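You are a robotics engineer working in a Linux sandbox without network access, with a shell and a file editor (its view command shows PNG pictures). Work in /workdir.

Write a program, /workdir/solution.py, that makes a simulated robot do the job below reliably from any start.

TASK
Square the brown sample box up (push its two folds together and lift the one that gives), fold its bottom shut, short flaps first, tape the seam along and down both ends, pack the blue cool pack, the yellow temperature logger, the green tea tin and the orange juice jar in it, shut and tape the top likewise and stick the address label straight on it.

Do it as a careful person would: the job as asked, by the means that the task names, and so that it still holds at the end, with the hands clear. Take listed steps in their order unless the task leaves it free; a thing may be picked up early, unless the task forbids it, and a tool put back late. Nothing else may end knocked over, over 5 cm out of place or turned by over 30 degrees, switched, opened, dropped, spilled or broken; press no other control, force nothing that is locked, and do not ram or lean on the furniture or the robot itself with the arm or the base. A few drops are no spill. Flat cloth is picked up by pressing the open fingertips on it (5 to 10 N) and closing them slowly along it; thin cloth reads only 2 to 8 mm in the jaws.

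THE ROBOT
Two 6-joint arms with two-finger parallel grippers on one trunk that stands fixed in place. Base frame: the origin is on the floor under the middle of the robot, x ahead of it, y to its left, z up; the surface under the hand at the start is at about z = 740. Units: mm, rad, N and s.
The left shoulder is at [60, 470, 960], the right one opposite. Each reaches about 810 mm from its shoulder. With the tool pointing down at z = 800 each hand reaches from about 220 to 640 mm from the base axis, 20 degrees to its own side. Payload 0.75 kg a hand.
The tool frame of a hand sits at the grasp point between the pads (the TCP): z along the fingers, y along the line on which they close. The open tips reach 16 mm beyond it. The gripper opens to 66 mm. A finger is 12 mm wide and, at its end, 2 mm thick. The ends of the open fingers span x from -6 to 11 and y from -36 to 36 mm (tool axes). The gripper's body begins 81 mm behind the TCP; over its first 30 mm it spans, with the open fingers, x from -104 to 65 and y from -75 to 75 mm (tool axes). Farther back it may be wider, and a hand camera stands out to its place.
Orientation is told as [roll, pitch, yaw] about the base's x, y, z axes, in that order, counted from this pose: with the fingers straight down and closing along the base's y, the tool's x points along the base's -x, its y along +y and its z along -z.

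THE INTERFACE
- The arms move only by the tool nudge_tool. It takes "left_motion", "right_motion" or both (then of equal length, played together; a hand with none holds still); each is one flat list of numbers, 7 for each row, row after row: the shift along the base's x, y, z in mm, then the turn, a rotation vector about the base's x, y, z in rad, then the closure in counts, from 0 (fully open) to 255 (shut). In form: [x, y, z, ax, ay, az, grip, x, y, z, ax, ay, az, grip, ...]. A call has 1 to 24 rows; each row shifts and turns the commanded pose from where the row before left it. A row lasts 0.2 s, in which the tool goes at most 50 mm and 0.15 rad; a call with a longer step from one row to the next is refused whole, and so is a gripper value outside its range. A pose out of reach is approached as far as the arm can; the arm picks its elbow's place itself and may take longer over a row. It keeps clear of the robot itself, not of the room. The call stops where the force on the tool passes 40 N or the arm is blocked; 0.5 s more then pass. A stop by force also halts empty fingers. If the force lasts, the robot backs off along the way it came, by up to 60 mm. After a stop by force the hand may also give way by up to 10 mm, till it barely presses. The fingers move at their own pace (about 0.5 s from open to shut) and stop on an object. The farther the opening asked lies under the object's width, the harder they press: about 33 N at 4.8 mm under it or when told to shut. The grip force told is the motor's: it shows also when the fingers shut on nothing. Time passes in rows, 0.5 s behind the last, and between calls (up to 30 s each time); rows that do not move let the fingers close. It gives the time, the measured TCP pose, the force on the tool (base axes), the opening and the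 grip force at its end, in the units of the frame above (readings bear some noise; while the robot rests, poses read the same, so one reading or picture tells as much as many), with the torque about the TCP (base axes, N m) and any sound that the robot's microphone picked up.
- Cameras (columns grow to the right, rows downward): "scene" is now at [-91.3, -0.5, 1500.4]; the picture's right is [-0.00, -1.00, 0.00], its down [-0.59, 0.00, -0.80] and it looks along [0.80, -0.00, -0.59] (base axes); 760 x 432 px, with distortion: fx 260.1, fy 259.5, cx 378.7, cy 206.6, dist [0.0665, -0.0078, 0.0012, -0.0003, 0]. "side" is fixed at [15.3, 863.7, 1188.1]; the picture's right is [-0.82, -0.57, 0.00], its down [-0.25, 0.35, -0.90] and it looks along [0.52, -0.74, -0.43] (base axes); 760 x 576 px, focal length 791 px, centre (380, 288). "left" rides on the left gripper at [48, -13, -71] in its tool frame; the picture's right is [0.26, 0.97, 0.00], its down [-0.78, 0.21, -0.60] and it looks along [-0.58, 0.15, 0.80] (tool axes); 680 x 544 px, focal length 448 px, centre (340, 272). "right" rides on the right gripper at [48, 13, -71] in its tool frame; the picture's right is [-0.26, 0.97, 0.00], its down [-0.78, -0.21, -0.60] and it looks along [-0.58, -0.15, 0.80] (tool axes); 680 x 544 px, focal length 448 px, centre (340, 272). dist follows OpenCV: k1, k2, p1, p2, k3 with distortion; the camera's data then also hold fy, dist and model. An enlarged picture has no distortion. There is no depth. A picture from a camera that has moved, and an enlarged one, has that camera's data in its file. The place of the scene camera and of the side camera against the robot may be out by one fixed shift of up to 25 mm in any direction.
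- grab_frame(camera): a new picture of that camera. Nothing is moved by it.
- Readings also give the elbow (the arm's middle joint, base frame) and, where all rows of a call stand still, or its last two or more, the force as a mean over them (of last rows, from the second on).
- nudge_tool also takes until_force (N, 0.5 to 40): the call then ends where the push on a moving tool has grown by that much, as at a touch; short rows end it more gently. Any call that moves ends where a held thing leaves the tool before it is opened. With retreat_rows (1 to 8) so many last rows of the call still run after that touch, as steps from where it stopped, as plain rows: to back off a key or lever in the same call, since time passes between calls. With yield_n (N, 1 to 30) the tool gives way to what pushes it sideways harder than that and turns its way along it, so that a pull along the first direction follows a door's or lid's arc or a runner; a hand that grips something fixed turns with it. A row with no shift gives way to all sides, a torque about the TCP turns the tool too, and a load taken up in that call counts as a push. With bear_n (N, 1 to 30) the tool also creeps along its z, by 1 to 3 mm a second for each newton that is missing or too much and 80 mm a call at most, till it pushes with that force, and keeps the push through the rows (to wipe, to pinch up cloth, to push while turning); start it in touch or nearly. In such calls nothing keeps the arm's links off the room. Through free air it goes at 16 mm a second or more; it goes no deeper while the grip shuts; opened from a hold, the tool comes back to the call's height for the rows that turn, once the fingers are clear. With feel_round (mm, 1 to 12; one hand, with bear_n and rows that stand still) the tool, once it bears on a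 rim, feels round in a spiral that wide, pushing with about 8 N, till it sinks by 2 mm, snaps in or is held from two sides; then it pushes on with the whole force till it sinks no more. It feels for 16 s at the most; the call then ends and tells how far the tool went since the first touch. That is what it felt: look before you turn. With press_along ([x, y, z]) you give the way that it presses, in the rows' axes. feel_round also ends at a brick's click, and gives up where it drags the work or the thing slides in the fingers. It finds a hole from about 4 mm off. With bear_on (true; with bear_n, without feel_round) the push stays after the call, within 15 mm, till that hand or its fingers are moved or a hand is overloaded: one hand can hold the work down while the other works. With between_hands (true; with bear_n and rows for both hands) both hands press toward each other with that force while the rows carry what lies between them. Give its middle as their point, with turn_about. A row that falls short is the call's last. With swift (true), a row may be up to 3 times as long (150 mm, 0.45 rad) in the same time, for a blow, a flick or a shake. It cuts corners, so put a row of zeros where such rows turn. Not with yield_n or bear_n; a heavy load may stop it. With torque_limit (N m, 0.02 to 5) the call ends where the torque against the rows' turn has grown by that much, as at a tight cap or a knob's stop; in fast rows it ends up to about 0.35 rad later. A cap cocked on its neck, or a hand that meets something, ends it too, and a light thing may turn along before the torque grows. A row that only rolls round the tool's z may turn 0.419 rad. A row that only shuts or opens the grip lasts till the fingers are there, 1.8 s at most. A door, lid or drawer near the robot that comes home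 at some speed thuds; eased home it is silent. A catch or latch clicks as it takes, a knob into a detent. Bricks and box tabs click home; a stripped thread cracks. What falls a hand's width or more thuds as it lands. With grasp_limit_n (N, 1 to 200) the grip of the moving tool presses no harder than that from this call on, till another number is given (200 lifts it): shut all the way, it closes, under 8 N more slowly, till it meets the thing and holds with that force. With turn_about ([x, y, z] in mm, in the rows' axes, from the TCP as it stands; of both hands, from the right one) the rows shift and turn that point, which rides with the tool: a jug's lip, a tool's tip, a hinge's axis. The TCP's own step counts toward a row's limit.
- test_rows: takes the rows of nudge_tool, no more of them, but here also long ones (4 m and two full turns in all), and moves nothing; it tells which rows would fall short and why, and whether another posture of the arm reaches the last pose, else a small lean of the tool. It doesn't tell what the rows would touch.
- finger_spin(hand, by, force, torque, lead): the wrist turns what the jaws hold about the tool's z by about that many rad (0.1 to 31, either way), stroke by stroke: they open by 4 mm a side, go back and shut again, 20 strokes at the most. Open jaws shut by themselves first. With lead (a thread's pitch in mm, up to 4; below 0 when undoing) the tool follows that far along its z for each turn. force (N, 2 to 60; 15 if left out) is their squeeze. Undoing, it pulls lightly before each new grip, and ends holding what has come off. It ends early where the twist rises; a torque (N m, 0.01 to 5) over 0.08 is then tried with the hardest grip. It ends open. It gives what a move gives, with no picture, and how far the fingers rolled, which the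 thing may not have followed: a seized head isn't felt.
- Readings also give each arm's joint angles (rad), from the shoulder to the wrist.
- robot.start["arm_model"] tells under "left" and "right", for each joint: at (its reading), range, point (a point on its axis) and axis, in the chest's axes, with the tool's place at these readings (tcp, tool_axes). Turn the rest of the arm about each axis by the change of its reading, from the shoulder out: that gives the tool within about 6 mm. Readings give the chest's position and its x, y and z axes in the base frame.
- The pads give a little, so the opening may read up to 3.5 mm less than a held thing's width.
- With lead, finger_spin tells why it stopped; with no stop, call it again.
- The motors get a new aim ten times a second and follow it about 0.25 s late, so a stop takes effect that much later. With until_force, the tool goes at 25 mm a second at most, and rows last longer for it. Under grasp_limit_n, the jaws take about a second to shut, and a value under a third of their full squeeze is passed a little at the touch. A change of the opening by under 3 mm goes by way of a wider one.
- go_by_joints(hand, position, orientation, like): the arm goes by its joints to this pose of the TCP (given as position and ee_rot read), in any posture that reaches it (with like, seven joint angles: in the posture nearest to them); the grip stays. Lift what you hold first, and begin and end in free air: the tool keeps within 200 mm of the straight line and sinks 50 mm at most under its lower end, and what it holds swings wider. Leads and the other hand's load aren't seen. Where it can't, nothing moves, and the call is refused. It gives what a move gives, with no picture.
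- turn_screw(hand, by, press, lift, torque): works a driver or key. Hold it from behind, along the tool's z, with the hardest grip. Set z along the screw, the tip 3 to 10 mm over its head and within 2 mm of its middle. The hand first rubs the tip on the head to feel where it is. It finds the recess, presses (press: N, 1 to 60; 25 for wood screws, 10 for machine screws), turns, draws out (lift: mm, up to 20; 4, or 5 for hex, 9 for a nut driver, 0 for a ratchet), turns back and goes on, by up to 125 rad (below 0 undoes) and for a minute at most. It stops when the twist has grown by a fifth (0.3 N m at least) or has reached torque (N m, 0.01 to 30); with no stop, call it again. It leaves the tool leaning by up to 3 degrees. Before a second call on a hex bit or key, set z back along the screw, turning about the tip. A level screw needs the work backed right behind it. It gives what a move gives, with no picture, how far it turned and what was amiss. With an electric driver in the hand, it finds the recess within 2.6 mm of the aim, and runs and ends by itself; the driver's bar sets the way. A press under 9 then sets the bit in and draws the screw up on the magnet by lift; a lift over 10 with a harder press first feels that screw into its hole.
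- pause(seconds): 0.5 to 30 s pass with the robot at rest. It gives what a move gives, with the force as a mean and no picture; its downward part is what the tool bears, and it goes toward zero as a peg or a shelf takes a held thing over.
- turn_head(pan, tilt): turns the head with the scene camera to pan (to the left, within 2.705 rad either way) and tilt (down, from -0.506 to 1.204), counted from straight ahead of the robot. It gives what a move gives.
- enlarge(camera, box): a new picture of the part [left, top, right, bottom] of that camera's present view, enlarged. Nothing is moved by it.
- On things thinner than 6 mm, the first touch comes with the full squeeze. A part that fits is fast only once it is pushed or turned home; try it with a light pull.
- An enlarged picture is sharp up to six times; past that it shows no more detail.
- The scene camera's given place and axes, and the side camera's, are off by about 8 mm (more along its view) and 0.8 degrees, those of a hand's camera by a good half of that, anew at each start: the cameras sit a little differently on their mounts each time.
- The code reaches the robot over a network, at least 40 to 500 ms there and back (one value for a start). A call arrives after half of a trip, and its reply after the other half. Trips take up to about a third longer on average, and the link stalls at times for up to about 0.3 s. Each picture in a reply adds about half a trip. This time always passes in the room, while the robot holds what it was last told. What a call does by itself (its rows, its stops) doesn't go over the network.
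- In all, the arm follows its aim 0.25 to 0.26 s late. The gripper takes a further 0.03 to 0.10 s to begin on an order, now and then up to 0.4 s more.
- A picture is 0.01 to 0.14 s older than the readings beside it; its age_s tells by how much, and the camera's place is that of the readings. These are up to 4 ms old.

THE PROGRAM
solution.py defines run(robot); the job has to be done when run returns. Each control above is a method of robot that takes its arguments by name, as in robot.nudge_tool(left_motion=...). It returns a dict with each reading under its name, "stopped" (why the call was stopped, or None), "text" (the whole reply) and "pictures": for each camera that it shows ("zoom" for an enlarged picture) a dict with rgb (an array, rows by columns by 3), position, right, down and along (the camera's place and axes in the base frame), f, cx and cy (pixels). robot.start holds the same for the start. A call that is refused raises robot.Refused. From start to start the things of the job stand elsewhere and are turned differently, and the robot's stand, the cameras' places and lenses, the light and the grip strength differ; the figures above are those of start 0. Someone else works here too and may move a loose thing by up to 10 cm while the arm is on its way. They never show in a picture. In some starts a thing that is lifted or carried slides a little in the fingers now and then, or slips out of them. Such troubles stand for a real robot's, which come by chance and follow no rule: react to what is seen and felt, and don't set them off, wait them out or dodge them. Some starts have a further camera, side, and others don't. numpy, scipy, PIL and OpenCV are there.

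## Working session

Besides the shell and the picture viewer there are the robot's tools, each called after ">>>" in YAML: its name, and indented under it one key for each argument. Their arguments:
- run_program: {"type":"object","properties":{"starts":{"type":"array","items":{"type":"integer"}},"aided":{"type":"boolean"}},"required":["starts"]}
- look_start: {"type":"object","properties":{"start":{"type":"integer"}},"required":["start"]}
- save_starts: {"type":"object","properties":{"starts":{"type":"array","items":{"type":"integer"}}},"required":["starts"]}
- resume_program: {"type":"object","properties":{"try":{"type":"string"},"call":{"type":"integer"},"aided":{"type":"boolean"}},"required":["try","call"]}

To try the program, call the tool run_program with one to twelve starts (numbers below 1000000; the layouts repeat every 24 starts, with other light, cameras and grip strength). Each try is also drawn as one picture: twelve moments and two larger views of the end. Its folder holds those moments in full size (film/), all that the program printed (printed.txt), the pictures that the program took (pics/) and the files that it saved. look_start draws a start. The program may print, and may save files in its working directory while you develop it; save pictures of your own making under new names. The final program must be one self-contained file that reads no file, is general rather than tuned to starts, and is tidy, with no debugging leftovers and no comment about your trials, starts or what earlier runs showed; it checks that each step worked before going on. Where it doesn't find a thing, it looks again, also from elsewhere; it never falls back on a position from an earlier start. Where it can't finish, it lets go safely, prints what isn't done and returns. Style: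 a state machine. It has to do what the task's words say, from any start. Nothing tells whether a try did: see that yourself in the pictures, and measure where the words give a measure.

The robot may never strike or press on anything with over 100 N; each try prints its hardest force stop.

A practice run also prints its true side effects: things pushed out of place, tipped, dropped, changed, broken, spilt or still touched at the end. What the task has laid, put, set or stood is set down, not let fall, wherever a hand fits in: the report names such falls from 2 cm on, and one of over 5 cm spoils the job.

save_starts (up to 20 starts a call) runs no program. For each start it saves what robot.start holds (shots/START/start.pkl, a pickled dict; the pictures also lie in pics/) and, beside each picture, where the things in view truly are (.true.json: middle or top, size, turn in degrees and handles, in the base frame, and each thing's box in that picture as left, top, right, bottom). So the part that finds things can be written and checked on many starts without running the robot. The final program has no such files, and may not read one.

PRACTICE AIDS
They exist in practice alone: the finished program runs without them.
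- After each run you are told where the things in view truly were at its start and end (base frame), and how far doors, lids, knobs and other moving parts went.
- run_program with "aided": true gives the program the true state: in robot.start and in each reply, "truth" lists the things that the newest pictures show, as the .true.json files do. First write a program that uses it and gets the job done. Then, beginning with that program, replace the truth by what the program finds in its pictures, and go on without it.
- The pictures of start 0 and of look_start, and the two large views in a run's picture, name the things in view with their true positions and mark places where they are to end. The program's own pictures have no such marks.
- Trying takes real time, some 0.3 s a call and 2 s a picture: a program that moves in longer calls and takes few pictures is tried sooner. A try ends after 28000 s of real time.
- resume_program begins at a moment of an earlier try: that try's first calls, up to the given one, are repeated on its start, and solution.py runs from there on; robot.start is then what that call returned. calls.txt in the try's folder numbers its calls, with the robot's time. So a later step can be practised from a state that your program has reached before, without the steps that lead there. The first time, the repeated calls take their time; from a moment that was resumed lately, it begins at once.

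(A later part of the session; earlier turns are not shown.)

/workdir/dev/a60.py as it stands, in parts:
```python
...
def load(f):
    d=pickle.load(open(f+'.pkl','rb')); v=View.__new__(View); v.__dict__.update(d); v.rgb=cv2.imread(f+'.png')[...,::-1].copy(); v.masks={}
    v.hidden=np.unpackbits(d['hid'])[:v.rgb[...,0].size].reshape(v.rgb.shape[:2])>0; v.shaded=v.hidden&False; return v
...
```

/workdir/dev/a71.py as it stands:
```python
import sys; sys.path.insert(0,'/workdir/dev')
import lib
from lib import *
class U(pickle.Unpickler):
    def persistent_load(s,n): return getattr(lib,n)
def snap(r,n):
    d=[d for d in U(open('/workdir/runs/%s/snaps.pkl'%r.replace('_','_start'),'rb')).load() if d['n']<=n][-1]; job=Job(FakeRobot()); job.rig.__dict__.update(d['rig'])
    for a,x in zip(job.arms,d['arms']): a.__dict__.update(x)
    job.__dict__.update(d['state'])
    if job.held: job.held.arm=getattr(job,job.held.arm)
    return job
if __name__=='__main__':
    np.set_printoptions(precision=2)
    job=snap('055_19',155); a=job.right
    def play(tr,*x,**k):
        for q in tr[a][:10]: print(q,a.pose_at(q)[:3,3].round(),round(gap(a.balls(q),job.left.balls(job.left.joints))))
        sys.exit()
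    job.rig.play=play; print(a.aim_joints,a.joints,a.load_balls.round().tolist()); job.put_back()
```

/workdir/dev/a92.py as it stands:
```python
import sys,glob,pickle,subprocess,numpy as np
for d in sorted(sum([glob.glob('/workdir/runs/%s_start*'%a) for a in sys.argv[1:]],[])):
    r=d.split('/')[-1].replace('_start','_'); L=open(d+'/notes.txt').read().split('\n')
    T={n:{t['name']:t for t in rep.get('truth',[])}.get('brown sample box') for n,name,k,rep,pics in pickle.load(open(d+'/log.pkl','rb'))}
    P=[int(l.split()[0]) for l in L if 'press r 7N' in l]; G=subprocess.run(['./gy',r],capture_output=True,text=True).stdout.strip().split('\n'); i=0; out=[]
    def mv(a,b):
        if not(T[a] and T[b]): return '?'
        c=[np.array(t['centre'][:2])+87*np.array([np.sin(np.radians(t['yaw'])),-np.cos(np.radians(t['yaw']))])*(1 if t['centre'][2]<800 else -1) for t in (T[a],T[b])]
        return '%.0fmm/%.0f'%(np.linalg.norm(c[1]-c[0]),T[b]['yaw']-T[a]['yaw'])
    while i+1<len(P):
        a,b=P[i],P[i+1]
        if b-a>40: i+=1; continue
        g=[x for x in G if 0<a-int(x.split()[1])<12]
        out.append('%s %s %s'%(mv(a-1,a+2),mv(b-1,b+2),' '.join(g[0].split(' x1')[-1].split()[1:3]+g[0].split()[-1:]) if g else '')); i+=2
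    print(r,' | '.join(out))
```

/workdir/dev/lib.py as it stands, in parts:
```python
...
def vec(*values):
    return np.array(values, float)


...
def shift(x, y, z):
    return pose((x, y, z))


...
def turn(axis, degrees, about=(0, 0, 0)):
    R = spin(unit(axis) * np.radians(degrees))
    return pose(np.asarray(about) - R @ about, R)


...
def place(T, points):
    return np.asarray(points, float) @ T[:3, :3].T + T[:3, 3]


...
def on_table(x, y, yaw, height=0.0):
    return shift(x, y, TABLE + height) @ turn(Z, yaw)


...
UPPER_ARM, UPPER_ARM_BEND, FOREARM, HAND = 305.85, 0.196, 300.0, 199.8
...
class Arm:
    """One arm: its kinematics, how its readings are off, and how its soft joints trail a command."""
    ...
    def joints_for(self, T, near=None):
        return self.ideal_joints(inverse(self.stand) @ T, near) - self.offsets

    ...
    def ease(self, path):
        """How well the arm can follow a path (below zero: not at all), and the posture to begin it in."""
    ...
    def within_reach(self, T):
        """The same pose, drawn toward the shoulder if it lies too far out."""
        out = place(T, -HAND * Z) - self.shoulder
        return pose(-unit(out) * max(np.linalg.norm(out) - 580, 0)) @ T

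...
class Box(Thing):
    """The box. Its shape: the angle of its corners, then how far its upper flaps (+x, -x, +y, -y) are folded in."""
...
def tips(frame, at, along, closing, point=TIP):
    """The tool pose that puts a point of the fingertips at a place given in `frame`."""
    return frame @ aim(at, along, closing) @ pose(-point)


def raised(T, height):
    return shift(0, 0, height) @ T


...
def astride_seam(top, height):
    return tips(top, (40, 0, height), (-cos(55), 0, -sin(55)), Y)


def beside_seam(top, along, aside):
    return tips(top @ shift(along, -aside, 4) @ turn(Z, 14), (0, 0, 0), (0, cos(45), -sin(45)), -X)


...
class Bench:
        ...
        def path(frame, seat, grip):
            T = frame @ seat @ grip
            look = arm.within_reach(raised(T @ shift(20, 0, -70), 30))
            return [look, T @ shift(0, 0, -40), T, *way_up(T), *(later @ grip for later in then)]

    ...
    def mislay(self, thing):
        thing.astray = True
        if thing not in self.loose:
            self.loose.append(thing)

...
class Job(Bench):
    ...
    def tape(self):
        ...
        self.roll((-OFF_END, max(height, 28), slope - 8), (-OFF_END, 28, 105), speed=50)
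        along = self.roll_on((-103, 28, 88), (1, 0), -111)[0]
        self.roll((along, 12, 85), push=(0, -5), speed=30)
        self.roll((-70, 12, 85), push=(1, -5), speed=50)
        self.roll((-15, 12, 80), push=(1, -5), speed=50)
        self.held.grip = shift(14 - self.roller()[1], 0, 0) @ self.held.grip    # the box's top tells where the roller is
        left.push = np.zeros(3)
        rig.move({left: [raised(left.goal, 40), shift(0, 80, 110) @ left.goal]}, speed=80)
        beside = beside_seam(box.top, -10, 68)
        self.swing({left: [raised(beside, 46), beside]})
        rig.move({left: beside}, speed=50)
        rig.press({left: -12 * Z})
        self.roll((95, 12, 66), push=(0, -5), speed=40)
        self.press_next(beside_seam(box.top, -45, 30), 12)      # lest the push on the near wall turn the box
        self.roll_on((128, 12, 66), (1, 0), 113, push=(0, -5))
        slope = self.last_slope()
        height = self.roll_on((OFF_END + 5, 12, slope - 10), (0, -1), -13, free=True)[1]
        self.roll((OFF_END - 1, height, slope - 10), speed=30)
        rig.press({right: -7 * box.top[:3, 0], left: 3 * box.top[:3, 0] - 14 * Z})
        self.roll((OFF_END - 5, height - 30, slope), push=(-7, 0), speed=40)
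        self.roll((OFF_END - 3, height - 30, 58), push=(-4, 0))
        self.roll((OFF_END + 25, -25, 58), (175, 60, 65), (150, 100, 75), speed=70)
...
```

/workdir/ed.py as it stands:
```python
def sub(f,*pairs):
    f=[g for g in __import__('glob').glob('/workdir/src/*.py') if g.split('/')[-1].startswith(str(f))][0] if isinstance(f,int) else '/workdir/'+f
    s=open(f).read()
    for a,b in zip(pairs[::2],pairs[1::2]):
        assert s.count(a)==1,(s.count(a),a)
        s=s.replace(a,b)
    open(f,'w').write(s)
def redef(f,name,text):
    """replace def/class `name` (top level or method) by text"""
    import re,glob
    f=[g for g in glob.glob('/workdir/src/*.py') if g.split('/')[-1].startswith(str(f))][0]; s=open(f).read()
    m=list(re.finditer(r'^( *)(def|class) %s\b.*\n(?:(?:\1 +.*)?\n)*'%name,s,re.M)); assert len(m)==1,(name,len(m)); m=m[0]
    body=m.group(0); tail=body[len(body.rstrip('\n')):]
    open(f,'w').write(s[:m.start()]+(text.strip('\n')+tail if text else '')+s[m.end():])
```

```bash
cd /workdir && cat src/20_arm.py
```

```text
# ---------------------------------------------------------------- the arms

SHOULDER = vec(60, -470, 960)
UPPER_ARM, UPPER_ARM_BEND, FOREARM, HAND = 305.85, 0.196, 300.0, 199.8
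JOINT_LOW = vec(-3.0, -1.75, 0.42, -3.0, -1.75, -3.0)
JOINT_HIGH = vec(3.0, 1.19, 3.0, 3.0, 2.12, 3.0)
DEAD_BAND = np.radians([0.17, 1.12, 0.4, 0.18, 0.25, 0.25])
DROOP = np.radians([0.3, 0.22, 0.16, 0.4, 0.4, 2.0])            # rad per N m of the arm's own weight
SOFTNESS = np.radians([0.36, 0.5, 0.19, 0.7, 0.32, 4.2])        # rad per N m of a load
SWEEP = vec(500, 500, 400, 200, 220, 100)                       # mm that the hand goes for one rad
SHORTFALL = vec(0.01, 0.015, 0.1, 0.06, 0.04, 0.2)              # by so much a joint may fall short at its end
WRIST_BEND = 0.22                                               # rows do not lead a straighter wrist well
OPENING = 66.0
TIP = vec(4, 0, 16)                                             # middle of the fingertips, tool axes
HAND_BALLS = np.array([(x, s * y, z, radius) for s in (1, -1) for x, y, z, radius in (
    (4, 30, 6, 10), (8, 40, -20, 18), (10, 45, -52, 24), (0, 50, -100, 30), (52, 6, -78, 15), (-82, 6, -102, 27),
    (0, 8, -135, 38), (0, 8, -195, 40))], float)
CLUTTER = Block(on_table(0, 0, 0), (2000, 2000, 78))             # all that lies about on the table
BASE_PLATE = Block(shift(0, 0, 740), (190, 2000, 100))
SURROUNDINGS = [CLUTTER, BASE_PLATE, Block(shift(-130, 0, 1200), (90, 90, 600))]


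def about_z(a):
    return np.array([[np.cos(a), -np.sin(a), 0], [np.sin(a), np.cos(a), 0], [0, 0, 1]])


def about_y(a):
    return np.array([[np.cos(a), 0, np.sin(a)], [0, 1, 0], [-np.sin(a), 0, np.cos(a)]])


def room(track):
    """How far (rad) the joints stay from their ends along a track; below zero it is out of reach."""
    return min((track - JOINT_LOW).min(), (JOINT_HIGH - track).min())


def wrist_turn(a, b):
    """If the wrist straightens between two postures: those just before and after, alike in all other joints."""
    if a[4] * b[4] >= 0:
        return ()
    straight = a + (b - a) * a[4] / (a[4] - b[4])
    return [straight + np.copysign(WRIST_BEND, q[4]) * np.eye(6)[4] for q in (a, b)]


def gap(balls, others):
    return (cdist(balls[:, :3], others[:, :3]) - balls[:, 3:] - others[:, 3]).min()


class Arm:
    """One arm: its kinematics, how its readings are off, and how its soft joints trail a command."""

    def __init__(self, side, start):
        self.side = side
        self.sign = 1 if side == "left" else -1
        self.mirror = np.diag([1.0, -self.sign, 1.0, 1.0])
        self.shoulder = place(self.mirror, SHOULDER)
        self.offsets = np.zeros(6)
        self.stand = np.eye(4)
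        self.load, self.load_balls = (0.0, np.zeros(3)), np.zeros((0, 4))
        self.push, self.pushing, self.push_point = np.zeros(3), np.zeros(3), TIP
        self.read(start)
        self.told_mount = inverse(self.told) @ camera_pose(start["pictures"][side])
        self.mount = self.told_mount
        self.opening = min(self.width, OPENING)
        self.aim_joints = self.joints
        self.lead = np.zeros(6)
        self.bias = np.zeros(6)
        self.command = self.command_for(self.joints, self.lead)

    def read(self, reply):
        side = self.side
        axes = Rotation.from_euler("xyz", reply[side + "_ee_rot"]).as_matrix()
        self.told = pose(reply[side + "_position"], axes) @ DOWN
        self.joints = np.delete(np.array(reply[side + "_joint angles"], float), 2)
        self.width = reply[side + "_grip_width"]
        self.force = np.array(reply[side + "_contact_force"], float)

    def set_errors(self, errors):
        """Joint offsets (6), the shoulder's shift and tilt (5), the camera's seat (6)."""
        self.offsets = np.radians(errors[:6])
        self.stand = pose(self.shoulder) @ twist(np.r_[errors[6:11], 0]) @ pose(-self.shoulder)
        self.mount = self.told_mount @ twist(errors[11:17])

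    @staticmethod
    def links(q):
        """Elbow, wrist, joint axes and tool axes of a right arm."""
        waist = about_z(q[0])
        fore = waist @ about_y(q[1] + q[2])
        rolled = fore @ about_z(q[3])
        tool = rolled @ about_y(q[4]) @ about_z(q[5])
        elbow = SHOULDER + UPPER_ARM * (waist @ about_y(q[1] + UPPER_ARM_BEND))[:, 2]
        axes = np.array([Z, waist[:, 1], waist[:, 1], fore[:, 2], rolled[:, 1], tool[:, 2]])
        return elbow, elbow + FOREARM * fore[:, 2], axes, tool

    def ideal_pose(self, q):
        _, wrist, _, tool = self.links(q)
        return self.mirror @ pose(wrist + HAND * tool[:, 2], tool) @ self.mirror

    def ideal_joints(self, T, near=None):
        """Of the wrist's two postures this takes the one nearest to `near`, else the one bent forward."""
        T = self.mirror @ T @ self.mirror
        wrist = T[:3, 3] - HAND * T[:3, 2] - SHOULDER
        bend = np.arccos(np.clip((wrist @ wrist - UPPER_ARM ** 2 - FOREARM ** 2) / (2 * UPPER_ARM * FOREARM), -1, 1))
        waist = np.arctan2(wrist[1], wrist[0])
        lean = (np.arctan2(np.hypot(*wrist[:2]), wrist[2])
                - np.arctan2(FOREARM * np.sin(bend), UPPER_ARM + FOREARM * np.cos(bend)))
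        W = (about_z(waist) @ about_y(lean + bend)).T @ T[:3, :3]
        postures = [vec(waist, lean - UPPER_ARM_BEND, bend + UPPER_ARM_BEND, np.arctan2(s * W[1, 2], s * W[0, 2]),
                        s * np.arccos(np.clip(W[2, 2], -1, 1)), np.arctan2(s * W[2, 1], -s * W[2, 0])) for s in (1, -1)]
        return postures[near is not None and int(np.cos(postures[0][3] - near[3]) < 0)]

    def pose_at(self, q):
        return self.stand @ self.ideal_pose(q + self.offsets)

    def joints_for(self, T, near=None):
        return self.ideal_joints(inverse(self.stand) @ T, near) - self.offsets

    def track(self, poses, near):
        """The joints along a path that sets out from the posture `near`."""
        return np.unwrap(list(itertools.accumulate(poses, lambda q, T: self.joints_for(T, q), initial=near)), axis=0)[1:]

    def reach(self, poses, near):
        """The same within the joints' ranges."""
        track = self.track(poses, near)
        reached = np.clip(track, JOINT_LOW - 0.02, JOINT_HIGH + 0.02)
        if (np.abs(track - reached) > SHORTFALL).any():
            raise Trouble("the %s arm does not reach" % self.side)
        return reached

    def postures(self, T):
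        q = self.joints_for(T)
        return q, self.joints_for(T, q + np.pi)

    def ease(self, path):
        """How well the arm can follow a path (below zero: not at all), and the posture to begin it in."""
        poses, rated = finely(path), []
        for q in self.postures(path[0]):
            track = self.track(poses, q)
            score = min(room(track), np.abs(track[:, 4]).min() / 1.5, 0.3)
            rated.append((score * (1 - 0.04 * np.abs(q - self.aim_joints).sum()) if score > 0 else score, q))
        return max(rated, key=lambda pair: pair[0])

    def within_reach(self, T):
        """The same pose, drawn toward the shoulder if it lies too far out."""
        out = place(T, -HAND * Z) - self.shoulder
        return pose(-unit(out) * max(np.linalg.norm(out) - 580, 0)) @ T

    def balls(self, q):
        """Balls (x, y, z, radius) that cover the hand, its load and the forearm."""
        elbow, wrist, _, _ = self.links(q)
        hand = np.vstack([HAND_BALLS, self.load_balls])
        return np.column_stack([np.vstack([place(self.pose_at(q), hand[:, :3]), place(self.mirror, np.linspace(wrist, elbow, 6))]),
                                np.r_[hand[:, 3], [32] * 6]])

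    def fingers(self):
        """The corners of each finger, in the tool's axes."""
        sections = (((-1.5, 9), (0, 2), 16), ((-12, 32), (0, 22), -45))
        return [[(x, s * (self.width / 2 + y), z) for xs, ys, z in sections for x in xs for y in ys] for s in (1, -1)]

    def corrected(self, told, joints):
        return self.pose_at(joints) @ inverse(self.ideal_pose(joints)) @ told

    @property
    def now(self):
        return self.corrected(self.told, self.joints)

    @property
    def goal(self):
        return self.pose_at(self.aim_joints)

    def trail(self):
        """How far the fingertips are from where they were sent."""
        return place(self.now, TIP) - place(self.goal, TIP)

    def sag(self, q):
        """How far the joints give under the arm's weight, its load and what it pushes with."""
        elbow, wrist, axes, tool = self.links(q)
        pivots = np.array([SHOULDER, SHOULDER, elbow, wrist, wrist, wrist])
        hand = pose(wrist + HAND * tool[:, 2], tool) @ self.mirror

        def torque(force, at, joints=6):
            return (np.cross(at - pivots, force) * axes).sum(1) * (np.arange(6) < joints) / 1000

        own = (torque(-7.8 * Z, 0.35 * SHOULDER + 0.65 * elbow, 2) + torque(-6.9 * Z, (elbow + wrist) / 2, 3)
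               + torque(-6.4 * Z, wrist + tool @ vec(-12, 0, 70)))
        weight, centre = self.load
        return DROOP * own + SOFTNESS * (torque(-weight * Z, place(hand, centre))
                                         + torque(-place(self.mirror, self.pushing), place(hand, self.push_point)))

    def command_for(self, q, lead):
        """The command that brings the joints to q in spite of their friction and their load."""
        T = self.ideal_pose(q)
        T = stepped(T, step(self.ideal_pose(q + self.sag(q) - lead), T))
        return pose(T[:3, 3] + self.bias[:3], T[:3, :3] @ spin(self.bias[3:]))

    def learn_bias(self, gain):
        """Takes up what the arm, at rest in free air, is off its aim."""
        miss = step(self.told, self.ideal_pose(self.aim_joints))
        self.bias += gain * np.r_[miss[:3], self.told[:3, :3].T @ miss[3:]]
        self.lead_by(gain * (self.aim_joints - self.ideal_joints(self.told, self.aim_joints)))

    def lead_by(self, change):
        """Joints that are to move are sent ahead by what their friction holds back."""
        self.lead = np.clip(self.lead + 6 * change, -DEAD_BAND, DEAD_BAND)

    def row_to(self, q):
        self.lead_by(q - self.aim_joints)
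        self.aim_joints = q
        self.pushing = self.pushing + (self.push - self.pushing) / max(1.0, np.linalg.norm(self.push - self.pushing) / 4)
        row = step(self.command, self.command_for(q, self.lead))
        row /= max(1.0, np.linalg.norm(row[:3]) / 49.5, np.linalg.norm(row[3:]) / 0.149)
        self.command = stepped(self.command, row)
        return [*map(float, row), float(np.clip(255 * (1 - self.opening / OPENING), 0, 255))]

    def restart(self):
        """After a stop the command lies where the arm stands."""
        self.aim_joints, self.lead = self.joints, np.zeros(6)
        self.push = self.pushing = np.zeros(3)
        self.command = self.command_for(self.joints, self.lead)


class Rig:
    """The robot: moves the arms along true poses and takes pictures with true camera poses."""

    def __init__(self, robot):
        self.robot = robot
        self.left, self.right = Arm("left", robot.start), Arm("right", robot.start)
        self.arms = (self.left, self.right)
        self.head = robot.start["pictures"]["scene"]
        self.head_error = np.eye(4)
        self.obstacles = []
        self.gains = {}

    def call(self, name, **arguments):
        try:
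            reply = getattr(self.robot, name)(**arguments)
        except self.robot.Refused as refusal:
            raise Trouble("the robot refused: %s" % refusal) from None
        if "left_position" in reply:
            for arm in self.arms:
                arm.read(reply)
        return reply

    def play(self, tracks, free, **options):
        """Plays a list of joint angles for each arm, one to a row."""
        count = max(map(len, tracks.values()))
        size = -(-count // -(-count // 24))
        for first in range(0, count, size):
            rows = {arm.side + "_motion": [number for i in range(first, min(first + size, count))
                                           for number in arm.row_to(track[min(i, len(track) - 1)])]
                    for arm, track in tracks.items()}
            reply = self.call("nudge_tool", **rows, **options)
            if reply["stopped"] or "out of reach" in reply["text"]:
                for arm in self.arms if reply["stopped"] else tracks:
                    arm.restart()
                reason = reply["stopped"] or "a pose was out of reach"
                raise Slip(reason) if "left the tool" in reason else Trouble(reason)
            if free:
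                for arm in tracks:
                    arm.learn_bias(0.6)
        for arm in tracks:
            arm.aim_joints = arm.joints_for(arm.goal, arm.joints)

    def move(self, paths, speed=120.0, rate=35.0, free=False, rest=1, **options):
        """Moves in straight lines through poses; `paths` maps each arm to a pose or a list of poses.

        With `free` nothing is touched on the way, so that what an arm is off can be corrected.
        """
        paths = {arm: [arm.goal] + (path if isinstance(path, list) else [path]) for arm, path in paths.items()}
        legs = max(map(len, paths.values())) - 1
        paths = {arm: path + path[-1:] * (legs + 1 - len(path)) for arm, path in paths.items()}
        steps = {arm: [step(a, b) for a, b in zip(path, path[1:])] for arm, path in paths.items()}
        seconds = [max(max(np.linalg.norm(s[i][:3]) / speed, np.degrees(np.linalg.norm(s[i][3:])) / rate, 1e-3)
                       for s in steps.values()) for i in range(legs)]
        seconds = [np.ceil(s / 0.2) * 0.2 if s > 0.15 else s for s in seconds]
        ends = np.r_[0, np.cumsum(seconds)]
        marks = np.interp(np.linspace(0, ends[-1], int(np.ceil(ends[-1] / 0.2 - 1e-6)) + 1)[1:], ends, range(legs + 1))
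        tracks = {}
        for arm, path in paths.items():
            poses = [stepped(path[i], steps[arm][i] * (mark - i))
                     for mark, i in zip(marks, np.minimum(marks.astype(int), legs - 1))]
            tracks[arm] = arm.reach(poses + poses[-1:] * rest, arm.aim_joints)
        self.play(tracks, free, **options)

    def route(self, arm, goal, others):
        """Postures, one to a row, that lead to the posture `goal` clear of the scene and of the balls `others`."""
        def clearance(q):
            balls = arm.balls(q)
            return min(gap(balls, others), *((block.distance(balls[:, :3]) - balls[:, 3]).min()
                                             for block in SURROUNDINGS + self.obstacles))

        def fine(corners):
            corners = corners[:1] + [q for a, b in zip(corners, corners[1:]) for q in (*wrist_turn(a, b), b)]
            return np.vstack([np.linspace(a, b, 2 + int(np.abs((b - a) * SWEEP).max() / 20)) for a, b in zip(corners, corners[1:])])

        def worst(postures):
            gone = np.r_[0, np.cumsum(np.abs(np.diff(postures, axis=0) * SWEEP).max(1))]
            wanted = np.minimum(20, np.minimum(ends[0] + 0.1 * gone, ends[1] + 0.1 * (gone[-1] - gone)) - 4)
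            return min(clearance(q) - least for q, least in zip(postures, wanted))

        def paced(postures):
            poses = [arm.ideal_pose(q) for q in postures]
            rows = np.cumsum([0] + [max(np.linalg.norm(s[:3]) / 42, np.linalg.norm(s[3:]) / 0.135, np.abs(d).max() / 0.2, 1e-3)
                                    for s, d in zip(map(step, poses, poses[1:]), np.diff(postures, axis=0))])
            marks = np.linspace(0, rows[-1], int(np.ceil(rows[-1])) + 1)[1:]
            return np.column_stack([np.interp(marks, rows, joint) for joint in postures.T])

        start, dice = arm.aim_joints, np.random.default_rng(0)
        ends = clearance(start), clearance(goal)
        detours = [[]]
        for size in np.linspace(0.15, 1, 30):
            away = np.r_[dice.uniform((-0.7, -0.9, -0.5), (0.2, -0.2, 0.5)), dice.uniform(-0.4, 0.4, 3) * (1, 0, 1)] * size
            detours += [[(start + goal) / 2 + away], [start + away, goal + away]]
        for vias in detours:
            corners = [start, *(np.clip(q, JOINT_LOW, JOINT_HIGH) for q in vias), goal]
            if worst(fine(corners)) >= 0:
                return [q for a, b in zip(corners, corners[1:]) for q in (*paced(fine([a, b])), b, b)][:-1]
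        raise Trouble("the %s arm finds no free way" % arm.side)

    def swing(self, goals):
        """Goes by the joints through free air. A goal is a pose, or a path: the arm gets ready to follow it."""
        tracks = {}
        for arm, goal in goals.items():
            path, q = (goal, arm.ease(goal)[1]) if isinstance(goal, list) else ([goal], arm.joints_for(goal))
            q = arm.reach(finely(path), q)[0]
            other = self.left if arm is self.right else self.right
            track = self.route(arm, q, other.balls(tracks[other][-1] if tracks else other.aim_joints))
            flips = q[4] * arm.aim_joints[4] < 0
            if tracks and (flips or gap(np.vstack([*map(arm.balls, track)]), np.vstack([*map(other.balls, tracks[other])])) < 30):
                self.play(tracks, True)
                tracks = {}
            tracks[arm] = self.straighten_through(arm, track) if flips else track
        self.play(tracks, True)

    def straighten_through(self, arm, track):
        """Follows a track past the place where the wrist is straight, which rows cannot pass; gives the rest."""
        before, after = max(map(wrist_turn, [arm.aim_joints] + track, track), key=len)
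        self.play({arm: [q for q in track if q[4] / before[4] > 1] + [before]}, False)
        arm.aim_joints, arm.lead, arm.bias = after, np.zeros(6), np.zeros(6)
        arm.command = arm.command_for(arm.aim_joints, arm.lead)
        reply = self.call("go_by_joints", hand=arm.side, position=arm.command[:3, 3].tolist(),
                          orientation=Rotation.from_matrix((arm.command @ DOWN)[:3, :3]).as_euler("xyz").tolist(),
                          like=np.insert(arm.aim_joints, 2, 0.0).tolist())
        if reply["stopped"] or np.abs(arm.joints - arm.aim_joints).max() > 0.8:
            arm.restart()
            raise Trouble("the %s wrist did not turn over" % arm.side)
        return [q for q in track[:-1] if q[4] / after[4] > 1] + track[-1:]

    def settle(self, *arms, within=1.5):
        """Corrects arms that stand in free air till they are at their goals."""
        for _ in range(4):
            misses = {arm: step(arm.now, arm.goal) for arm in arms}
            off = [arm for arm, miss in misses.items()
                   if np.linalg.norm(miss[:3]) > within or np.linalg.norm(miss[3:]) > within / 150]
            if not off:
                return
            self.play({arm: [arm.aim_joints] * 2 for arm in off}, True)

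    def jaws(self, openings, rows=4, **options):
        for arm, opening in openings.items():
            arm.opening = opening
        self.play({arm: [arm.aim_joints] * rows for arm in openings}, False, **options)

    def press(self, forces):
        """Makes arms push with these forces (N) where they stand, till told otherwise."""
        for arm, force in forces.items():
            arm.push = np.asarray(force, float)
        rows = 2 + int(max(np.linalg.norm(arm.push - arm.pushing) for arm in forces) / 4)
        self.play({arm: [arm.aim_joints] * rows for arm in forces}, False)

    def develop(self, camera, picture):
        if camera not in self.gains:
            self.gains[camera] = white_balance(picture["rgb"])
        return View(picture, self.gains[camera])

    def hand_view(self, arm):
        view = self.develop(arm.side, self.call("grab_frame", camera=arm.side)["pictures"][arm.side])
        view.joints, view.told = arm.joints, view.pose @ inverse(arm.told_mount)
        view.pose = arm.corrected(view.told, view.joints) @ arm.mount
        view.hidden = finger_mask(arm, view, 10) > 0
        return view

    def face_table(self):
        self.call("turn_head", pan=0.0, tilt=0.9)
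        self.head = self.call("grab_frame", camera="scene")["pictures"]["scene"]

    def head_view(self, points):
        """An enlarged picture from the head that shows all these points."""
        whole = View(self.head)
        pixels = whole.project(points)
        size = vec(*whole.rgb.shape[1::-1])
        half = size / 2 * min(1.0, (np.ptp(pixels, axis=0) / size).max() * 1.06)
        middle = np.clip((pixels.min(0) + pixels.max(0)) / 2, half, size - half)
        box = [int(round(v)) for v in (*(middle - half), *(middle + half))]
        view = self.develop("scene", self.call("enlarge", camera="scene", box=box)["pictures"]["zoom"])
        view.told = view.pose
        view.pose = self.head_error @ view.told
        view.hidden = robot_mask(self.arms, view) > 0
        return view
```

```bash
cd /workdir && cat > dev/a101.py <<'E'
import sys; sys.path.insert(0,'/workdir/dev')
from a71 import *
b=Box()
sh=vec(60,470,960)
for stage in ('bottom','top'):
  b.stage=stage
  for x,y,yaw in ((356,-40,54),(376,-50,53),(397,-50,54),(405,-60,57),(405,-60,49),(396,50,61)):
    b.frame=on_table(x,y,yaw)
    print(stage,x,y,yaw,[round(np.linalg.norm(place(T,-HAND*Z)-sh)) for T in (astride_seam(b.top,4),beside_seam(b.top,-10,68),raised(beside_seam(b.top,-10,68),46),beside_seam(b.top,-45,30),raised(beside_seam(b.top,-45,30),21),raised(beside_seam(b.top,-25,30),21))])
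E
python3 dev/a101.py; python3 dev/a92.py 073 | cut -c1-200 | head -30
```

```text
bottom 356 -40 54 [466, 530, 543, 567, 572, 553]
bottom 376 -50 53 [481, 554, 567, 591, 595, 576]
bottom 397 -50 54 [491, 567, 579, 603, 608, 589]
bottom 405 -60 57 [507, 568, 581, 606, 611, 592]
bottom 405 -60 49 [497, 597, 609, 630, 635, 615]
bottom 396 50 61 [416, 489, 503, 523, 529, 510]
top 356 -40 54 [447, 516, 522, 553, 556, 536]
top 376 -50 53 [462, 541, 547, 578, 580, 560]
top 397 -50 54 [472, 554, 559, 591, 593, 573]
top 405 -60 57 [489, 555, 561, 594, 596, 576]
top 405 -60 49 [478, 585, 590, 618, 620, 600]
top 396 50 61 [394, 473, 480, 509, 511, 492]
073_128 0mm/0 1mm/0 w-19:y-0/-8* w-45:y4/-8* ### | 0mm/0 0mm/0 w-24:y6/-7* w-60:y9/-8** ###
073_131 0mm/0 6mm/4 w-10:y-8/-10* w-41:y-2/-10* ### | 0mm/0 0mm/0 w-31:y3/-9* w-71:y8/-10** ###
073_132 0mm/0 1mm/0 w-23:y-3/-9 w-48:y0/-10* ### | 0mm/0 0mm/0 w-24:y6/-8* w-60:y14/-7** ###
073_134 0mm/0 1mm/0 w-24:y-15/-10 w-54:y-10/-9* ### | 0mm/0 1mm/0 w-21:y-4/-8* w-56:y1/-8** ###
073_135 
073_136 1mm/0 0mm/0 w-19:y-1/-8* w-43:y9/-8* ### | 0mm/0 0mm/0 w-23:y5/-9* w-63:y9/-9** ###
073_137 0mm/0 14mm/7 w-16:y-13/-10 w-43:y-7/-10 #.. | 0mm/0 9mm/3 w-15:y-12/-12* w-43:y-10/-12 #.. | 1mm/0 7mm/1 w-12:y-25/-12 w-40:y-21/-12 #.. | 1mm/0 0mm/0 w6:y-14/-10* w7:y-14/-10 #.. | 1mm/0 0mm/
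073_138 0mm/0 1mm/0 w-28:y-5/-8 w-53:y1/-8* ### | 0mm/0 1mm/0 w-17:y2/-8* w-55:y9/-8** ###
073_139 0mm/0 1mm/1 w-19:y-3/-8* w-48:y1/-9* ### | 0mm/0 1mm/0 w-18:y4/-7* w-47:y10/-7* ###
073_140 ? ? w-14:y7/-5* w-41:y14/-6* ###
073_142 0mm/0 6mm/4 w-17:y-6/-8* w-62:y3/-8* ### | 0mm/0 0mm/0 w-35:y5/-8* w-68:y7/-9** ###
073_143 1mm/0 1mm/0 w-24:y-3/-10 w-47:y4/-9* ### | 0mm/0 0mm/0 w-26:y5/-8* w-60:y9/-9** ###
```

```bash
cd /workdir && python3 - <<'E'
from ed import *
sub(55,'''def beside_seam(top, along, aside):
    return tips(top @ shift(along, -aside, 4) @ turn(Z, 14),''','''def beside_seam(top, along, aside, veer):
    return tips(top @ shift(along, -aside, 4) @ turn(Z, veer),''')
sub(60,'beside_seam(box.top, -10, 68)','beside_seam(box.top, -10, 68, 14)','[raised(beside, 46), beside]','[left.within_reach(raised(beside, 46)), beside]','beside_seam(box.top, -45, 30)','beside_seam(box.top, -45, 34, 34)')
E
./b dev/job.py; cat > dev/a101.py <<'E'
import sys; sys.path.insert(0,'/workdir/dev')
from a71 import *
b=Box(); a=Arm('left',pickle.load(open('/workdir/shots/3/start.pkl','rb')))
sh=vec(60,470,960)
for stage in ('bottom','top'):
  b.stage=stage
  for x,y,yaw in ((356,-40,54),(397,-50,54),(405,-60,49),(396,50,61),(350,55,66)):
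    b.frame=on_table(x,y,yaw); A=beside_seam(b.top,-10,68,14); B=beside_seam(b.top,-45,34,34)
    print(stage,x,y,yaw,[round(np.linalg.norm(place(T,-HAND*Z)-sh)) for T in (A,raised(A,25),raised(B,21))],'%.2f'%a.ease([A,raised(A,25),raised(B,21),B])[0],a.joints_for(A).round(2),a.joints_for(B).round(2))
E
grep -n "lib.py" b; python3 dev/a101.py
```

```text
2:# b [experiment.py] : build solution.py (final form without argument) and dev/lib.py
7:open('dev/lib.py','w').write(src+open('dev/off.py').read())
bottom 356 -40 54 [530, 536, 529] 0.25 [ 0.7  0.6  1.2  0.8  1.2 -1.6] [ 0.8  0.6  1.2  0.8  0.8 -1.2]
bottom 397 -50 54 [567, 573, 564] 0.24 [ 0.7  0.8  0.9  0.8  1.3 -1.5] [ 0.8  0.8  1.   0.7  1.  -1.1]
bottom 405 -60 49 [597, 603, 589] -0.04 [ 0.7  1.   0.5  0.8  1.5 -1.4] [ 0.7  0.9  0.7  0.7  1.1 -1.1]
bottom 396 50 61 [489, 496, 485] 0.25 [ 0.5  0.5  1.5  0.8  1.1 -1.7] [ 0.6  0.5  1.5  0.8  0.8 -1.4]
bottom 350 55 66 [430, 438, 435] 0.25 [ 0.5  0.3  1.8  0.9  1.  -1.7] [ 0.7  0.3  1.8  0.9  0.6 -1.3]
top 356 -40 54 [516, 518, 511] 0.24 [ 0.7  0.7  1.3  0.9  1.  -1.7] [ 0.8  0.7  1.3  0.9  0.7 -1.4]
top 397 -50 54 [554, 556, 547] 0.24 [ 0.7  0.9  1.   0.8  1.1 -1.6] [ 0.8  0.8  1.1  0.8  0.8 -1.3]
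top 405 -60 49 [585, 587, 573] 0.12 [ 0.7  1.   0.7  0.8  1.3 -1.6] [ 0.7  1.   0.9  0.8  0.9 -1.3]
top 396 50 61 [473, 476, 466] 0.24 [ 0.5  0.6  1.5  0.9  1.  -1.9] [ 0.6  0.6  1.6  1.   0.7 -1.6]
top 350 55 66 [413, 416, 413] 0.24 [ 0.5  0.5  1.8  1.1  0.9 -1.9] [ 0.7  0.5  1.9  1.2  0.5 -1.7]
```

```bash
cd /workdir && grep -E "^==" runs/073_start135/notes.txt | sed -n 5,16p; grep -E "^==" runs/073_start137/notes.txt | sed -n 7,13p; grep -E "^==|  T" runs/076_start138/notes.txt | head -14; cat > dev/x1.py <<'E'
MAXT=5
def start_hook(job):
    global STOP
    if job.rig.n in (252,183,450): job.state='return_gun'; STOP='check_tape'; job.visits.clear(); job.mislay(job.gun)
    else: STOP='turn_over'
E
./b dev/job.py dev/x1.py; grep -n "\.n\b" dev/*.py | grep -v "lib.py\|job.py\|/a[0-9]\|/x" | head -5 | cut -c1-200
```

```text
== check_stance bottom call 92 t 193 cpu 14
== fold_short_flaps bottom call 100 t 212 cpu 15
== fold_long_flaps bottom call 107 t 229 cpu 17
== hold_shut bottom call 135 t 285 cpu 19
== take_gun bottom call 147 t 315 cpu 20
== check_gun bottom call 158 t 339 cpu 21
== take_gun bottom call 167 t 362 cpu 22
== check_gun bottom call 176 t 377 cpu 23
== take_gun bottom call 185 t 399 cpu 24
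== check_gun bottom call 194 t 415 cpu 25
== tape bottom call 197 t 422 cpu 25
== return_gun bottom call 220 t 481 cpu 26
== fold_long_flaps bottom call 108 t 200 cpu 17
== hold_shut bottom call 137 t 250 cpu 20
== take_gun bottom call 151 t 280 cpu 20
== check_gun bottom call 162 t 301 cpu 22
== tape bottom call 165 t 307 cpu 22
== return_gun bottom call 195 t 372 cpu 23
== check_tape bottom call 208 t 401 cpu 23
== check_gun bottom call 171 t 310 cpu 1
  T 175 check_gun test
== hold_shut bottom call 183 t 336 cpu 1
== take_gun bottom call 195 t 353 cpu 2
  T 202 take_gun the right arm does not reach
== hold_shut bottom call 218 t 400 cpu 3
== take_gun bottom call 229 t 417 cpu 5
== check_gun bottom call 240 t 436 cpu 6
  T 244 check_gun test
== hold_shut bottom call 252 t 460 cpu 6
  T 274 hold_shut I cannot find the tape gun
== hold_shut bottom call 278 t 492 cpu 10
  T 300 hold_shut I cannot find the tape gun
== hold_shut bottom call 304 t 526 cpu 14
dev/base0.py:17:        s.robot = robot; s.r = robot.start; s.log = []; s.n = 0
dev/base0.py:23:        r = getattr(s.robot, name)(**k); s.n += 1
dev/base0.py:25:        s.log.append((s.n, name, k, {a: b for a, b in r.items() if a != 'pictures'}, {c: {a: b for a, b in p.items() if a != 'rgb'} for c, p in r['pictures'].items()}))
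dev/base0.py:26:        if r.get('stopped'): print('  STOP', s.n, r['stopped'])
dev/base0.py:59:        print(s.n, tag, h, 'at', p, 'err', p - s.cmd[h][0], np.degrees(rotvec(R @ s.cmd[h][1].T)), 'F', s.r[h + '_contact_force'], 'T', s.r[h + '_wrist_torque'], 'w', s.r[h + '_grip_wi
```

>>> resume_program:
  try: "076_start138"
  call: 252
  aided: true

```text
start 138: the program ran to its end; ended at 572 s after 74 calls; force stops 0; side effects: none; picture: runs/077_start138/film.png
truly, at the start (base frame, mm): brown sample box middle [362.0, 69.0, 742.0], turned -59.0 degrees; blue cool pack middle [463.0, 279.0, 752.0], turned 38.0 degrees; brown sample box inside top [323.0, 45.0, 828.0], turned -59.0 degrees; yellow temperature logger middle [319.0, 331.0, 750.0], turned 52.0 degrees; green tea tin middle [432.0, 402.0, 760.0], turned -108.0 degrees; orange juice jar middle [596.0, 369.0, 770.0], turned 11.0 degrees; address label middle [366.0, -494.0, 815.0], turned -111.0 degrees; brown sample box back bottom flap middle [369.0, -125.0, 752.0], turned to 0.0 degrees (shut 90.0, open 0.0); brown sample box back wall middle [450.0, -77.0, 752.0], turned to 178.0 degrees (shut 90.0, open 0.0); brown sample box front bottom flap middle [281.0, 20.0, 742.0], turned to 0.0 degrees (shut 90.0, open 0.0); brown sample box left bottom flap middle [267.0, 52.0, 749.0], turned to 0.0 degrees (shut 90.0, open 0.0); brown sample box left wall middle [343.0, 99.0, 749.0], turned to 2.0 degrees (shut 90.0, open 0.0); brown sample box back top flap middle [530.0, -28.0, 752.0], turned to 0.0 degrees (shut 90.0, open 0.0); brown sample box right top flap middle [545.0, -60.0, 745.0], turned to -0.0 degrees (shut 90.0, open 0.0); brown sample box front top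 flap middle [442.0, 117.0, 742.0], turned to 0.0 degrees (shut 90.0, open 0.0); brown sample box left top flap middle [420.0, 145.0, 749.0], turned to 0.0 degrees (shut 90.0, open 0.0)
truly, at the end (base frame, mm): brown sample box middle [297.0, -113.0, 876.0], turned -36.0 degrees; blue cool pack middle [476.0, 285.0, 752.0], turned 45.0 degrees; brown sample box inside top [348.0, -44.0, 921.0], turned -36.0 degrees; yellow temperature logger middle [319.0, 331.0, 750.0], turned 52.0 degrees; green tea tin middle [432.0, 402.0, 760.0], turned -108.0 degrees; orange juice jar middle [596.0, 369.0, 770.0], turned 11.0 degrees; address label middle [366.0, -496.0, 815.0], turned -113.0 degrees; label feeder middle [390.0, -506.0, 777.0], turned -113.0 degrees; red tape gun middle [431.0, -406.0, 788.0], turned -27.0 degrees; brown sample box front bottom flap middle [318.0, -85.0, 953.0], turned to 53.3 degrees (shut 90.0, open 0.0); brown sample box right bottom flap middle [413.0, -90.0, 925.0], turned to 88.1 degrees (shut 90.0, open 0.0)
truly, parts that move: brown sample box back bottom flap turns from 90 (shut) to 0 (open) degrees: 0 at the start, 0 to 90.3 on the way, 53.3 at the end; brown sample box back wall turns from 90 (shut) to 0 (open) degrees: 178 at the start, 90.2 to 178 on the way, 90.8 at the end; brown sample box front bottom flap turns from 90 (shut) to 0 (open) degrees: 0 at the start, 0 to 90.3 on the way, 53.3 at the end; brown sample box left bottom flap turns from 90 (shut) to 0 (open) degrees: 0 at the start, 0 to 90.2 on the way, 88.1 at the end; brown sample box left wall turns from 90 (shut) to 0 (open) degrees: 2 at the start, 2 to 89.8 on the way, 89.2 at the end; brown sample box back top flap turns from 90 (shut) to 0 (open) degrees: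 0 at the start, 0 to 0.9 on the way, 0.9 at the end; brown sample box right top flap turns from 90 (shut) to 0 (open) degrees: -0 at the start, -0 to 0.1 on the way, 0.1 at the end; brown sample box front top flap turns from 90 (shut) to 0 (open) degrees: 0 at the start, 0 to 2.5 on the way, 0.6 at the end
319 Trouble in fetch_gun: I cannot find the tape gun
ended in check_tape bottom call 326
real 103 cpu 24
```

>>> resume_program:
  try: "076_start138"
  call: 183
  aided: true

```text
start 138: the program ran to its end; ended at 374 s after 24 calls; force stops 0; side effects: none; picture: runs/078_start138/film.png
truly, at the start (base frame, mm): brown sample box middle [362.0, 69.0, 742.0], turned -59.0 degrees; blue cool pack middle [463.0, 279.0, 752.0], turned 38.0 degrees; brown sample box inside top [323.0, 45.0, 828.0], turned -59.0 degrees; yellow temperature logger middle [319.0, 331.0, 750.0], turned 52.0 degrees; green tea tin middle [432.0, 402.0, 760.0], turned -108.0 degrees; orange juice jar middle [596.0, 369.0, 770.0], turned 11.0 degrees; address label middle [366.0, -494.0, 815.0], turned -111.0 degrees; brown sample box back bottom flap middle [369.0, -125.0, 752.0], turned to 0.0 degrees (shut 90.0, open 0.0); brown sample box back wall middle [450.0, -77.0, 752.0], turned to 178.0 degrees (shut 90.0, open 0.0); brown sample box front bottom flap middle [281.0, 20.0, 742.0], turned to 0.0 degrees (shut 90.0, open 0.0); brown sample box left bottom flap middle [267.0, 52.0, 749.0], turned to 0.0 degrees (shut 90.0, open 0.0); brown sample box left wall middle [343.0, 99.0, 749.0], turned to 2.0 degrees (shut 90.0, open 0.0); brown sample box back top flap middle [530.0, -28.0, 752.0], turned to 0.0 degrees (shut 90.0, open 0.0); brown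 sample box right top flap middle [545.0, -60.0, 745.0], turned to -0.0 degrees (shut 90.0, open 0.0); brown sample box front top flap middle [442.0, 117.0, 742.0], turned to 0.0 degrees (shut 90.0, open 0.0); brown sample box left top flap middle [420.0, 145.0, 749.0], turned to 0.0 degrees (shut 90.0, open 0.0)
truly, at the end (base frame, mm): brown sample box middle [294.0, -103.0, 876.0], turned -36.0 degrees; blue cool pack middle [476.0, 285.0, 752.0], turned 45.0 degrees; brown sample box inside top [345.0, -34.0, 921.0], turned -36.0 degrees; yellow temperature logger middle [319.0, 331.0, 750.0], turned 52.0 degrees; green tea tin middle [432.0, 402.0, 760.0], turned -108.0 degrees; orange juice jar middle [596.0, 369.0, 770.0], turned 11.0 degrees; address label middle [366.0, -494.0, 815.0], turned -111.0 degrees; label feeder middle [390.0, -504.0, 777.0], turned -111.0 degrees; red tape gun middle [475.0, -326.0, 769.0], turned -1.0 degrees; brown sample box front bottom flap middle [314.0, -76.0, 953.0], turned to 53.3 degrees (shut 90.0, open 0.0)
truly, parts that move: brown sample box back bottom flap turns from 90 (shut) to 0 (open) degrees: 0 at the start, 0 to 90.3 on the way, 53.2 at the end; brown sample box back wall turns from 90 (shut) to 0 (open) degrees: 178 at the start, 90.2 to 178 on the way, 90.6 at the end; brown sample box front bottom flap turns from 90 (shut) to 0 (open) degrees: 0 at the start, 0 to 90.3 on the way, 53.3 at the end; brown sample box left bottom flap turns from 90 (shut) to 0 (open) degrees: 0 at the start, 0 to 90.2 on the way, 87.9 at the end; brown sample box left wall turns from 90 (shut) to 0 (open) degrees: 2 at the start, 2 to 89.8 on the way, 89.6 at the end; brown sample box back top flap turns from 90 (shut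) to 0 (open) degrees: 0 at the start, 0 to 0.5 on the way, 0.5 at the end; brown sample box right top flap turns from 90 (shut) to 0 (open) degrees: -0 at the start, -0 to 0.1 on the way, 0.1 at the end; brown sample box front top flap turns from 90 (shut) to 0 (open) degrees: 0 at the start, 0 to 2.5 on the way, 0.7 at the end
ended in check_tape bottom call 207
real 32 cpu 3
```

```bash
cd /workdir && cut -c1-170 runs/077_start138/notes.txt | head -40; grep "tape gun" runs/078_start138/notes.txt | cut -c1-170;  grep "see tape gun" runs/073_start138/notes.txt | head -2| cut -c1-170; ./lg 077_138 252 275 | cut -c1-200
```

```text
== return_gun bottom call 252 t 460 cpu 1
  254 see box q 0.78  [348.2 -39.8] 53.9 [90.  54.6 56.4 90.  90. ] br[-84.3   0.1  -1.3] fbf=53 rbf=88
  255 see tape gun q 0.07 LOST [ 426.9 -346.4] -1.8 [0.] true off [59.2 11.2 17. ] [ 72.6  70.1 -11. ] tilt 90
  257 see tape gun q 0.68  [ 490.3 -300.2] -29.0 [270.] true off [  2.  -15.2  17. ] [  4.9   2.2 -11. ] tilt 90
== topple_gun bottom call 258 t 465 cpu 3
== return_gun bottom call 262 t 476 cpu 3
  264 see box q 0.78  [348.3 -39.8] 54.0 [90.  54.7 56.4 90.  90. ] br[-84.3   0.3  -1.3] fbf=53 rbf=88
  265 see tape gun q 0.28  [ 460.4 -338. ] -53.5 [270.] true off [  3.9 -14.3  17. ] [  6.1   2.7 -11. ] tilt 90
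== topple_gun bottom call 266 t 481 cpu 5
== return_gun bottom call 270 t 491 cpu 5
  272 see box q 0.78  [348.3 -39.8] 54.0 [90.  54.7 56.3 90.  90. ] br[-84.4   0.3  -1.3] fbf=53 rbf=88
  273 see tape gun q 0.56  [ 432.6 -347. ] -55.3 [270.] true off [  4.  -14.2  19. ] [ 6.3  3.4 -5. ] tilt 123
== topple_gun bottom call 274 t 496 cpu 7
== return_gun bottom call 278 t 506 cpu 7
  280 see box q 0.78  [348.4 -39.8] 54.0 [90.  54.8 56.4 90.  90. ] br[-84.4   0.3  -1.3] fbf=53 rbf=88
  281 see tape gun q 0.21 LOST [ 432.6 -347. ] -55.3 [270.] true off [ -0.9 -46.   19. ] [  7.6 -65.4  -5. ] tilt 124
  296 see tape gun q 0.32 LOST [ 406.8 -381.7] -25.3 [180.] true off [-13.3 -21.8  19. ] [-11.4   6.3  -5. ] tilt 124
== fetch_gun bottom call 297 t 530 cpu 14
  298 see tape gun q 0.33 LOST [ 406.8 -381.7] -25.3 [180.] true off [-13.3 -21.8  19. ] [-11.4   6.3  -5. ] tilt 124
  T 319 fetch_gun I cannot find the tape gun
== return_gun bottom call 323 t 570 cpu 24
  325 see box q 0.78  [348.4 -39.8] 54.0 [90.  54.8 56.3 90.  90. ] br[-84.4   0.3  -1.3] fbf=53 rbf=88
  186 see tape gun q 0.52  [ 485.1 -278.2] -63.0 [0.] true off [1.4 2.6 0. ] [1.2 1.7 0. ] tilt 0
  188 see tape gun q 0.82  [ 485.2 -278.4] -63.0 [0.] true off [1.2 2.5 0. ] [0.9 1.8 0. ] tilt 0
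  M 188 room tape gun box -27 others 157 ease 0.15
  190 see tape gun q 0.88  [ 486.1 -278.5] -62.9 [0.] true off [0.7 1.7 0. ] [0.5 1.  0. ] tilt 0
  206 see tape gun q 0.86  [ 429.  -335.8] -0.9 [0.] true off [ 2.7 -0.   0. ] [ 2.8 -1.1  0. ] tilt 0
  161 see tape gun q 0.87  [ 423.3 -346.5] -0.7  no truth
  165 see tape gun q 0.55  [ 425.4 -347. ] -1.1  true off [0.2 1.3 0. ] [ 0.4 -1.2  0. ] tilt 0
253 461 l tip [ 295.2  490.7 1054.6] off [-0.8  0.7  0.6] r[ 0.1 -0.3  0.1] F[0.6 0.8 1.2] w66 q4 1.62 | r tip [ 295.8 -489.2 1054.8] off [-0.2  0.8  0.8] r[ 0.2 -0.1 -0.2] F[ 4.1 -0.2  1.4] w66 q4 1.
258 465 l tip [ 294.5  490.6 1053.7] off [-1.5  0.6 -0.3] r[ 0.1 -0.1  0.1] F[0.2 0.1 0.5] w66 q4 1.62 | r tip [ 294.7 -488.7 1053.9] off [-1.3  1.3 -0.1] r[ 0.3  0.1 -0.1] F[ 3.6 -0.5  2.3] w66 q4 1.
259 468 l tip [ 294.3  490.5 1053.4] off [-1.7  0.5 -0.6] r[0.1 0.  0.1] F[0.8 0.1 0. ] w66 q4 1.62 | r tip [ 592.1 -293.5  903.8] off [-0.   0.4 -2. ] r[-0.3  0.3  0.1] F[-7.4 -2.9 -0.6] w0 q4 0.75
261 475 l tip [ 294.1  490.7 1053.1] off [-1.9  0.7 -0.9] r[ 0.1  0.1 -0. ] F[ 0.   0.7 -0.5] w66 q4 1.62 | r tip [ 559.4 -354.4  904. ] off [ 1.2  0.7 -1.8] r[-0.1  0.4 -0.1] F[ 0.2 -0.3 -4.6] w0 q4 
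262 476 l tip [ 294.   490.6 1053. ] off [-2.   0.6 -1. ] r[ 0.1  0.1 -0. ] F[-0.6  0.   0.3] w66 q4 1.62 | r tip [ 559.7 -354.2  904.5] off [ 1.5  0.8 -1.3] r[-0.2  0.4 -0.1] F[-1.7 -1.1 -4.1] w0 q4 
263 479 l tip [ 297.3  489.8 1049.5] off [ 1.3 -0.2 -4.5] r[ 0.  1. -0.] F[-3.8 -0.9 -1.8] w66 q4 1.62 | r tip [ 294.9 -491.2 1057.1] off [-1.1 -1.2  3.1] r[-0.1 -0.2  0.1] F[ 5.4 -0.2  3.2] w0 q4 1.6
266 481 l tip [ 297.7  489.8 1049.8] off [ 1.7 -0.2 -4.2] r[ 0.   1.  -0.2] F[-3.3  0.1 -2.4] w66 q4 1.62 | r tip [ 294.5 -491.2 1056.7] off [-1.5 -1.2  2.7] r[-0.1 -0.2  0.2] F[6.1 0.1 2. ] w0 q4 1.6
267 484 l tip [ 297.8  489.9 1050. ] off [ 1.8 -0.1 -4. ] r[ 0.   1.  -0.2] F[-2.7 -0.2 -1.3] w66 q4 1.62 | r tip [ 555.5 -373.2  904.2] off [-0.2  1.1 -1.7] r[-0.   0.5  0.1] F[-6.8 -1.9  0.8] w0 q4 
269 490 l tip [ 298.3  489.9 1050.4] off [ 2.3 -0.1 -3.6] r[ 0.   1.  -0.2] F[-1.8  0.4 -0.5] w66 q4 1.62 | r tip [ 500.9 -415.6  904.7] off [ 1.4  0.5 -1.1] r[ 0.2 -0.1  0.2] F[-0.7 -0.3 -4.8] w0 q4 
270 491 l tip [ 298.4  489.9 1050.5] off [ 2.4 -0.1 -3.5] r[ 0.   1.  -0.2] F[-1.6  0.2  0.4] w66 q4 1.62 | r tip [ 501.2 -415.6  905.2] off [ 1.7  0.5 -0.6] r[ 0.2 -0.2  0.1] F[ 0.8  0.9 -4.8] w0 q4 
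271 494 l tip [ 295.8  491.  1057.7] off [-0.2  1.   3.7] r[ 0.2 -0.6  0.1] F[ 1.1  0.3 -0.8] w66 q4 1.62 | r tip [ 297.8 -492.2 1054.3] off [ 1.8 -2.2  0.3] r[-0.2 -0.3 -0.2] F[ 0.6 -0.3 -3.4] w0 q4 
274 496 l tip [ 295.9  491.1 1058.2] off [-0.1  1.1  4.2] r[ 0.2 -0.7  0.1] F[ 1.6  0.4 -0.7] w66 q4 1.62 | r tip [ 298.2 -492.3 1055.4] off [ 2.2 -2.3  1.4] r[-0.2 -0.3 -0.1] F[ 1.4  0.2 -2.5] w0 q4 
275 499 l tip [ 295.8  491.2 1058.5] off [-0.2  1.2  4.5] r[ 0.1 -0.8  0.1] F[ 2.4 -0.7 -0.4] w66 q4 1.62 | r tip [ 526.4 -386.6  904.6] off [-0.3 -0.2 -1.2] r[0.1 0.6 0.1] F[-5.6 -1.7 -0.1] w0 q4 0.6
```

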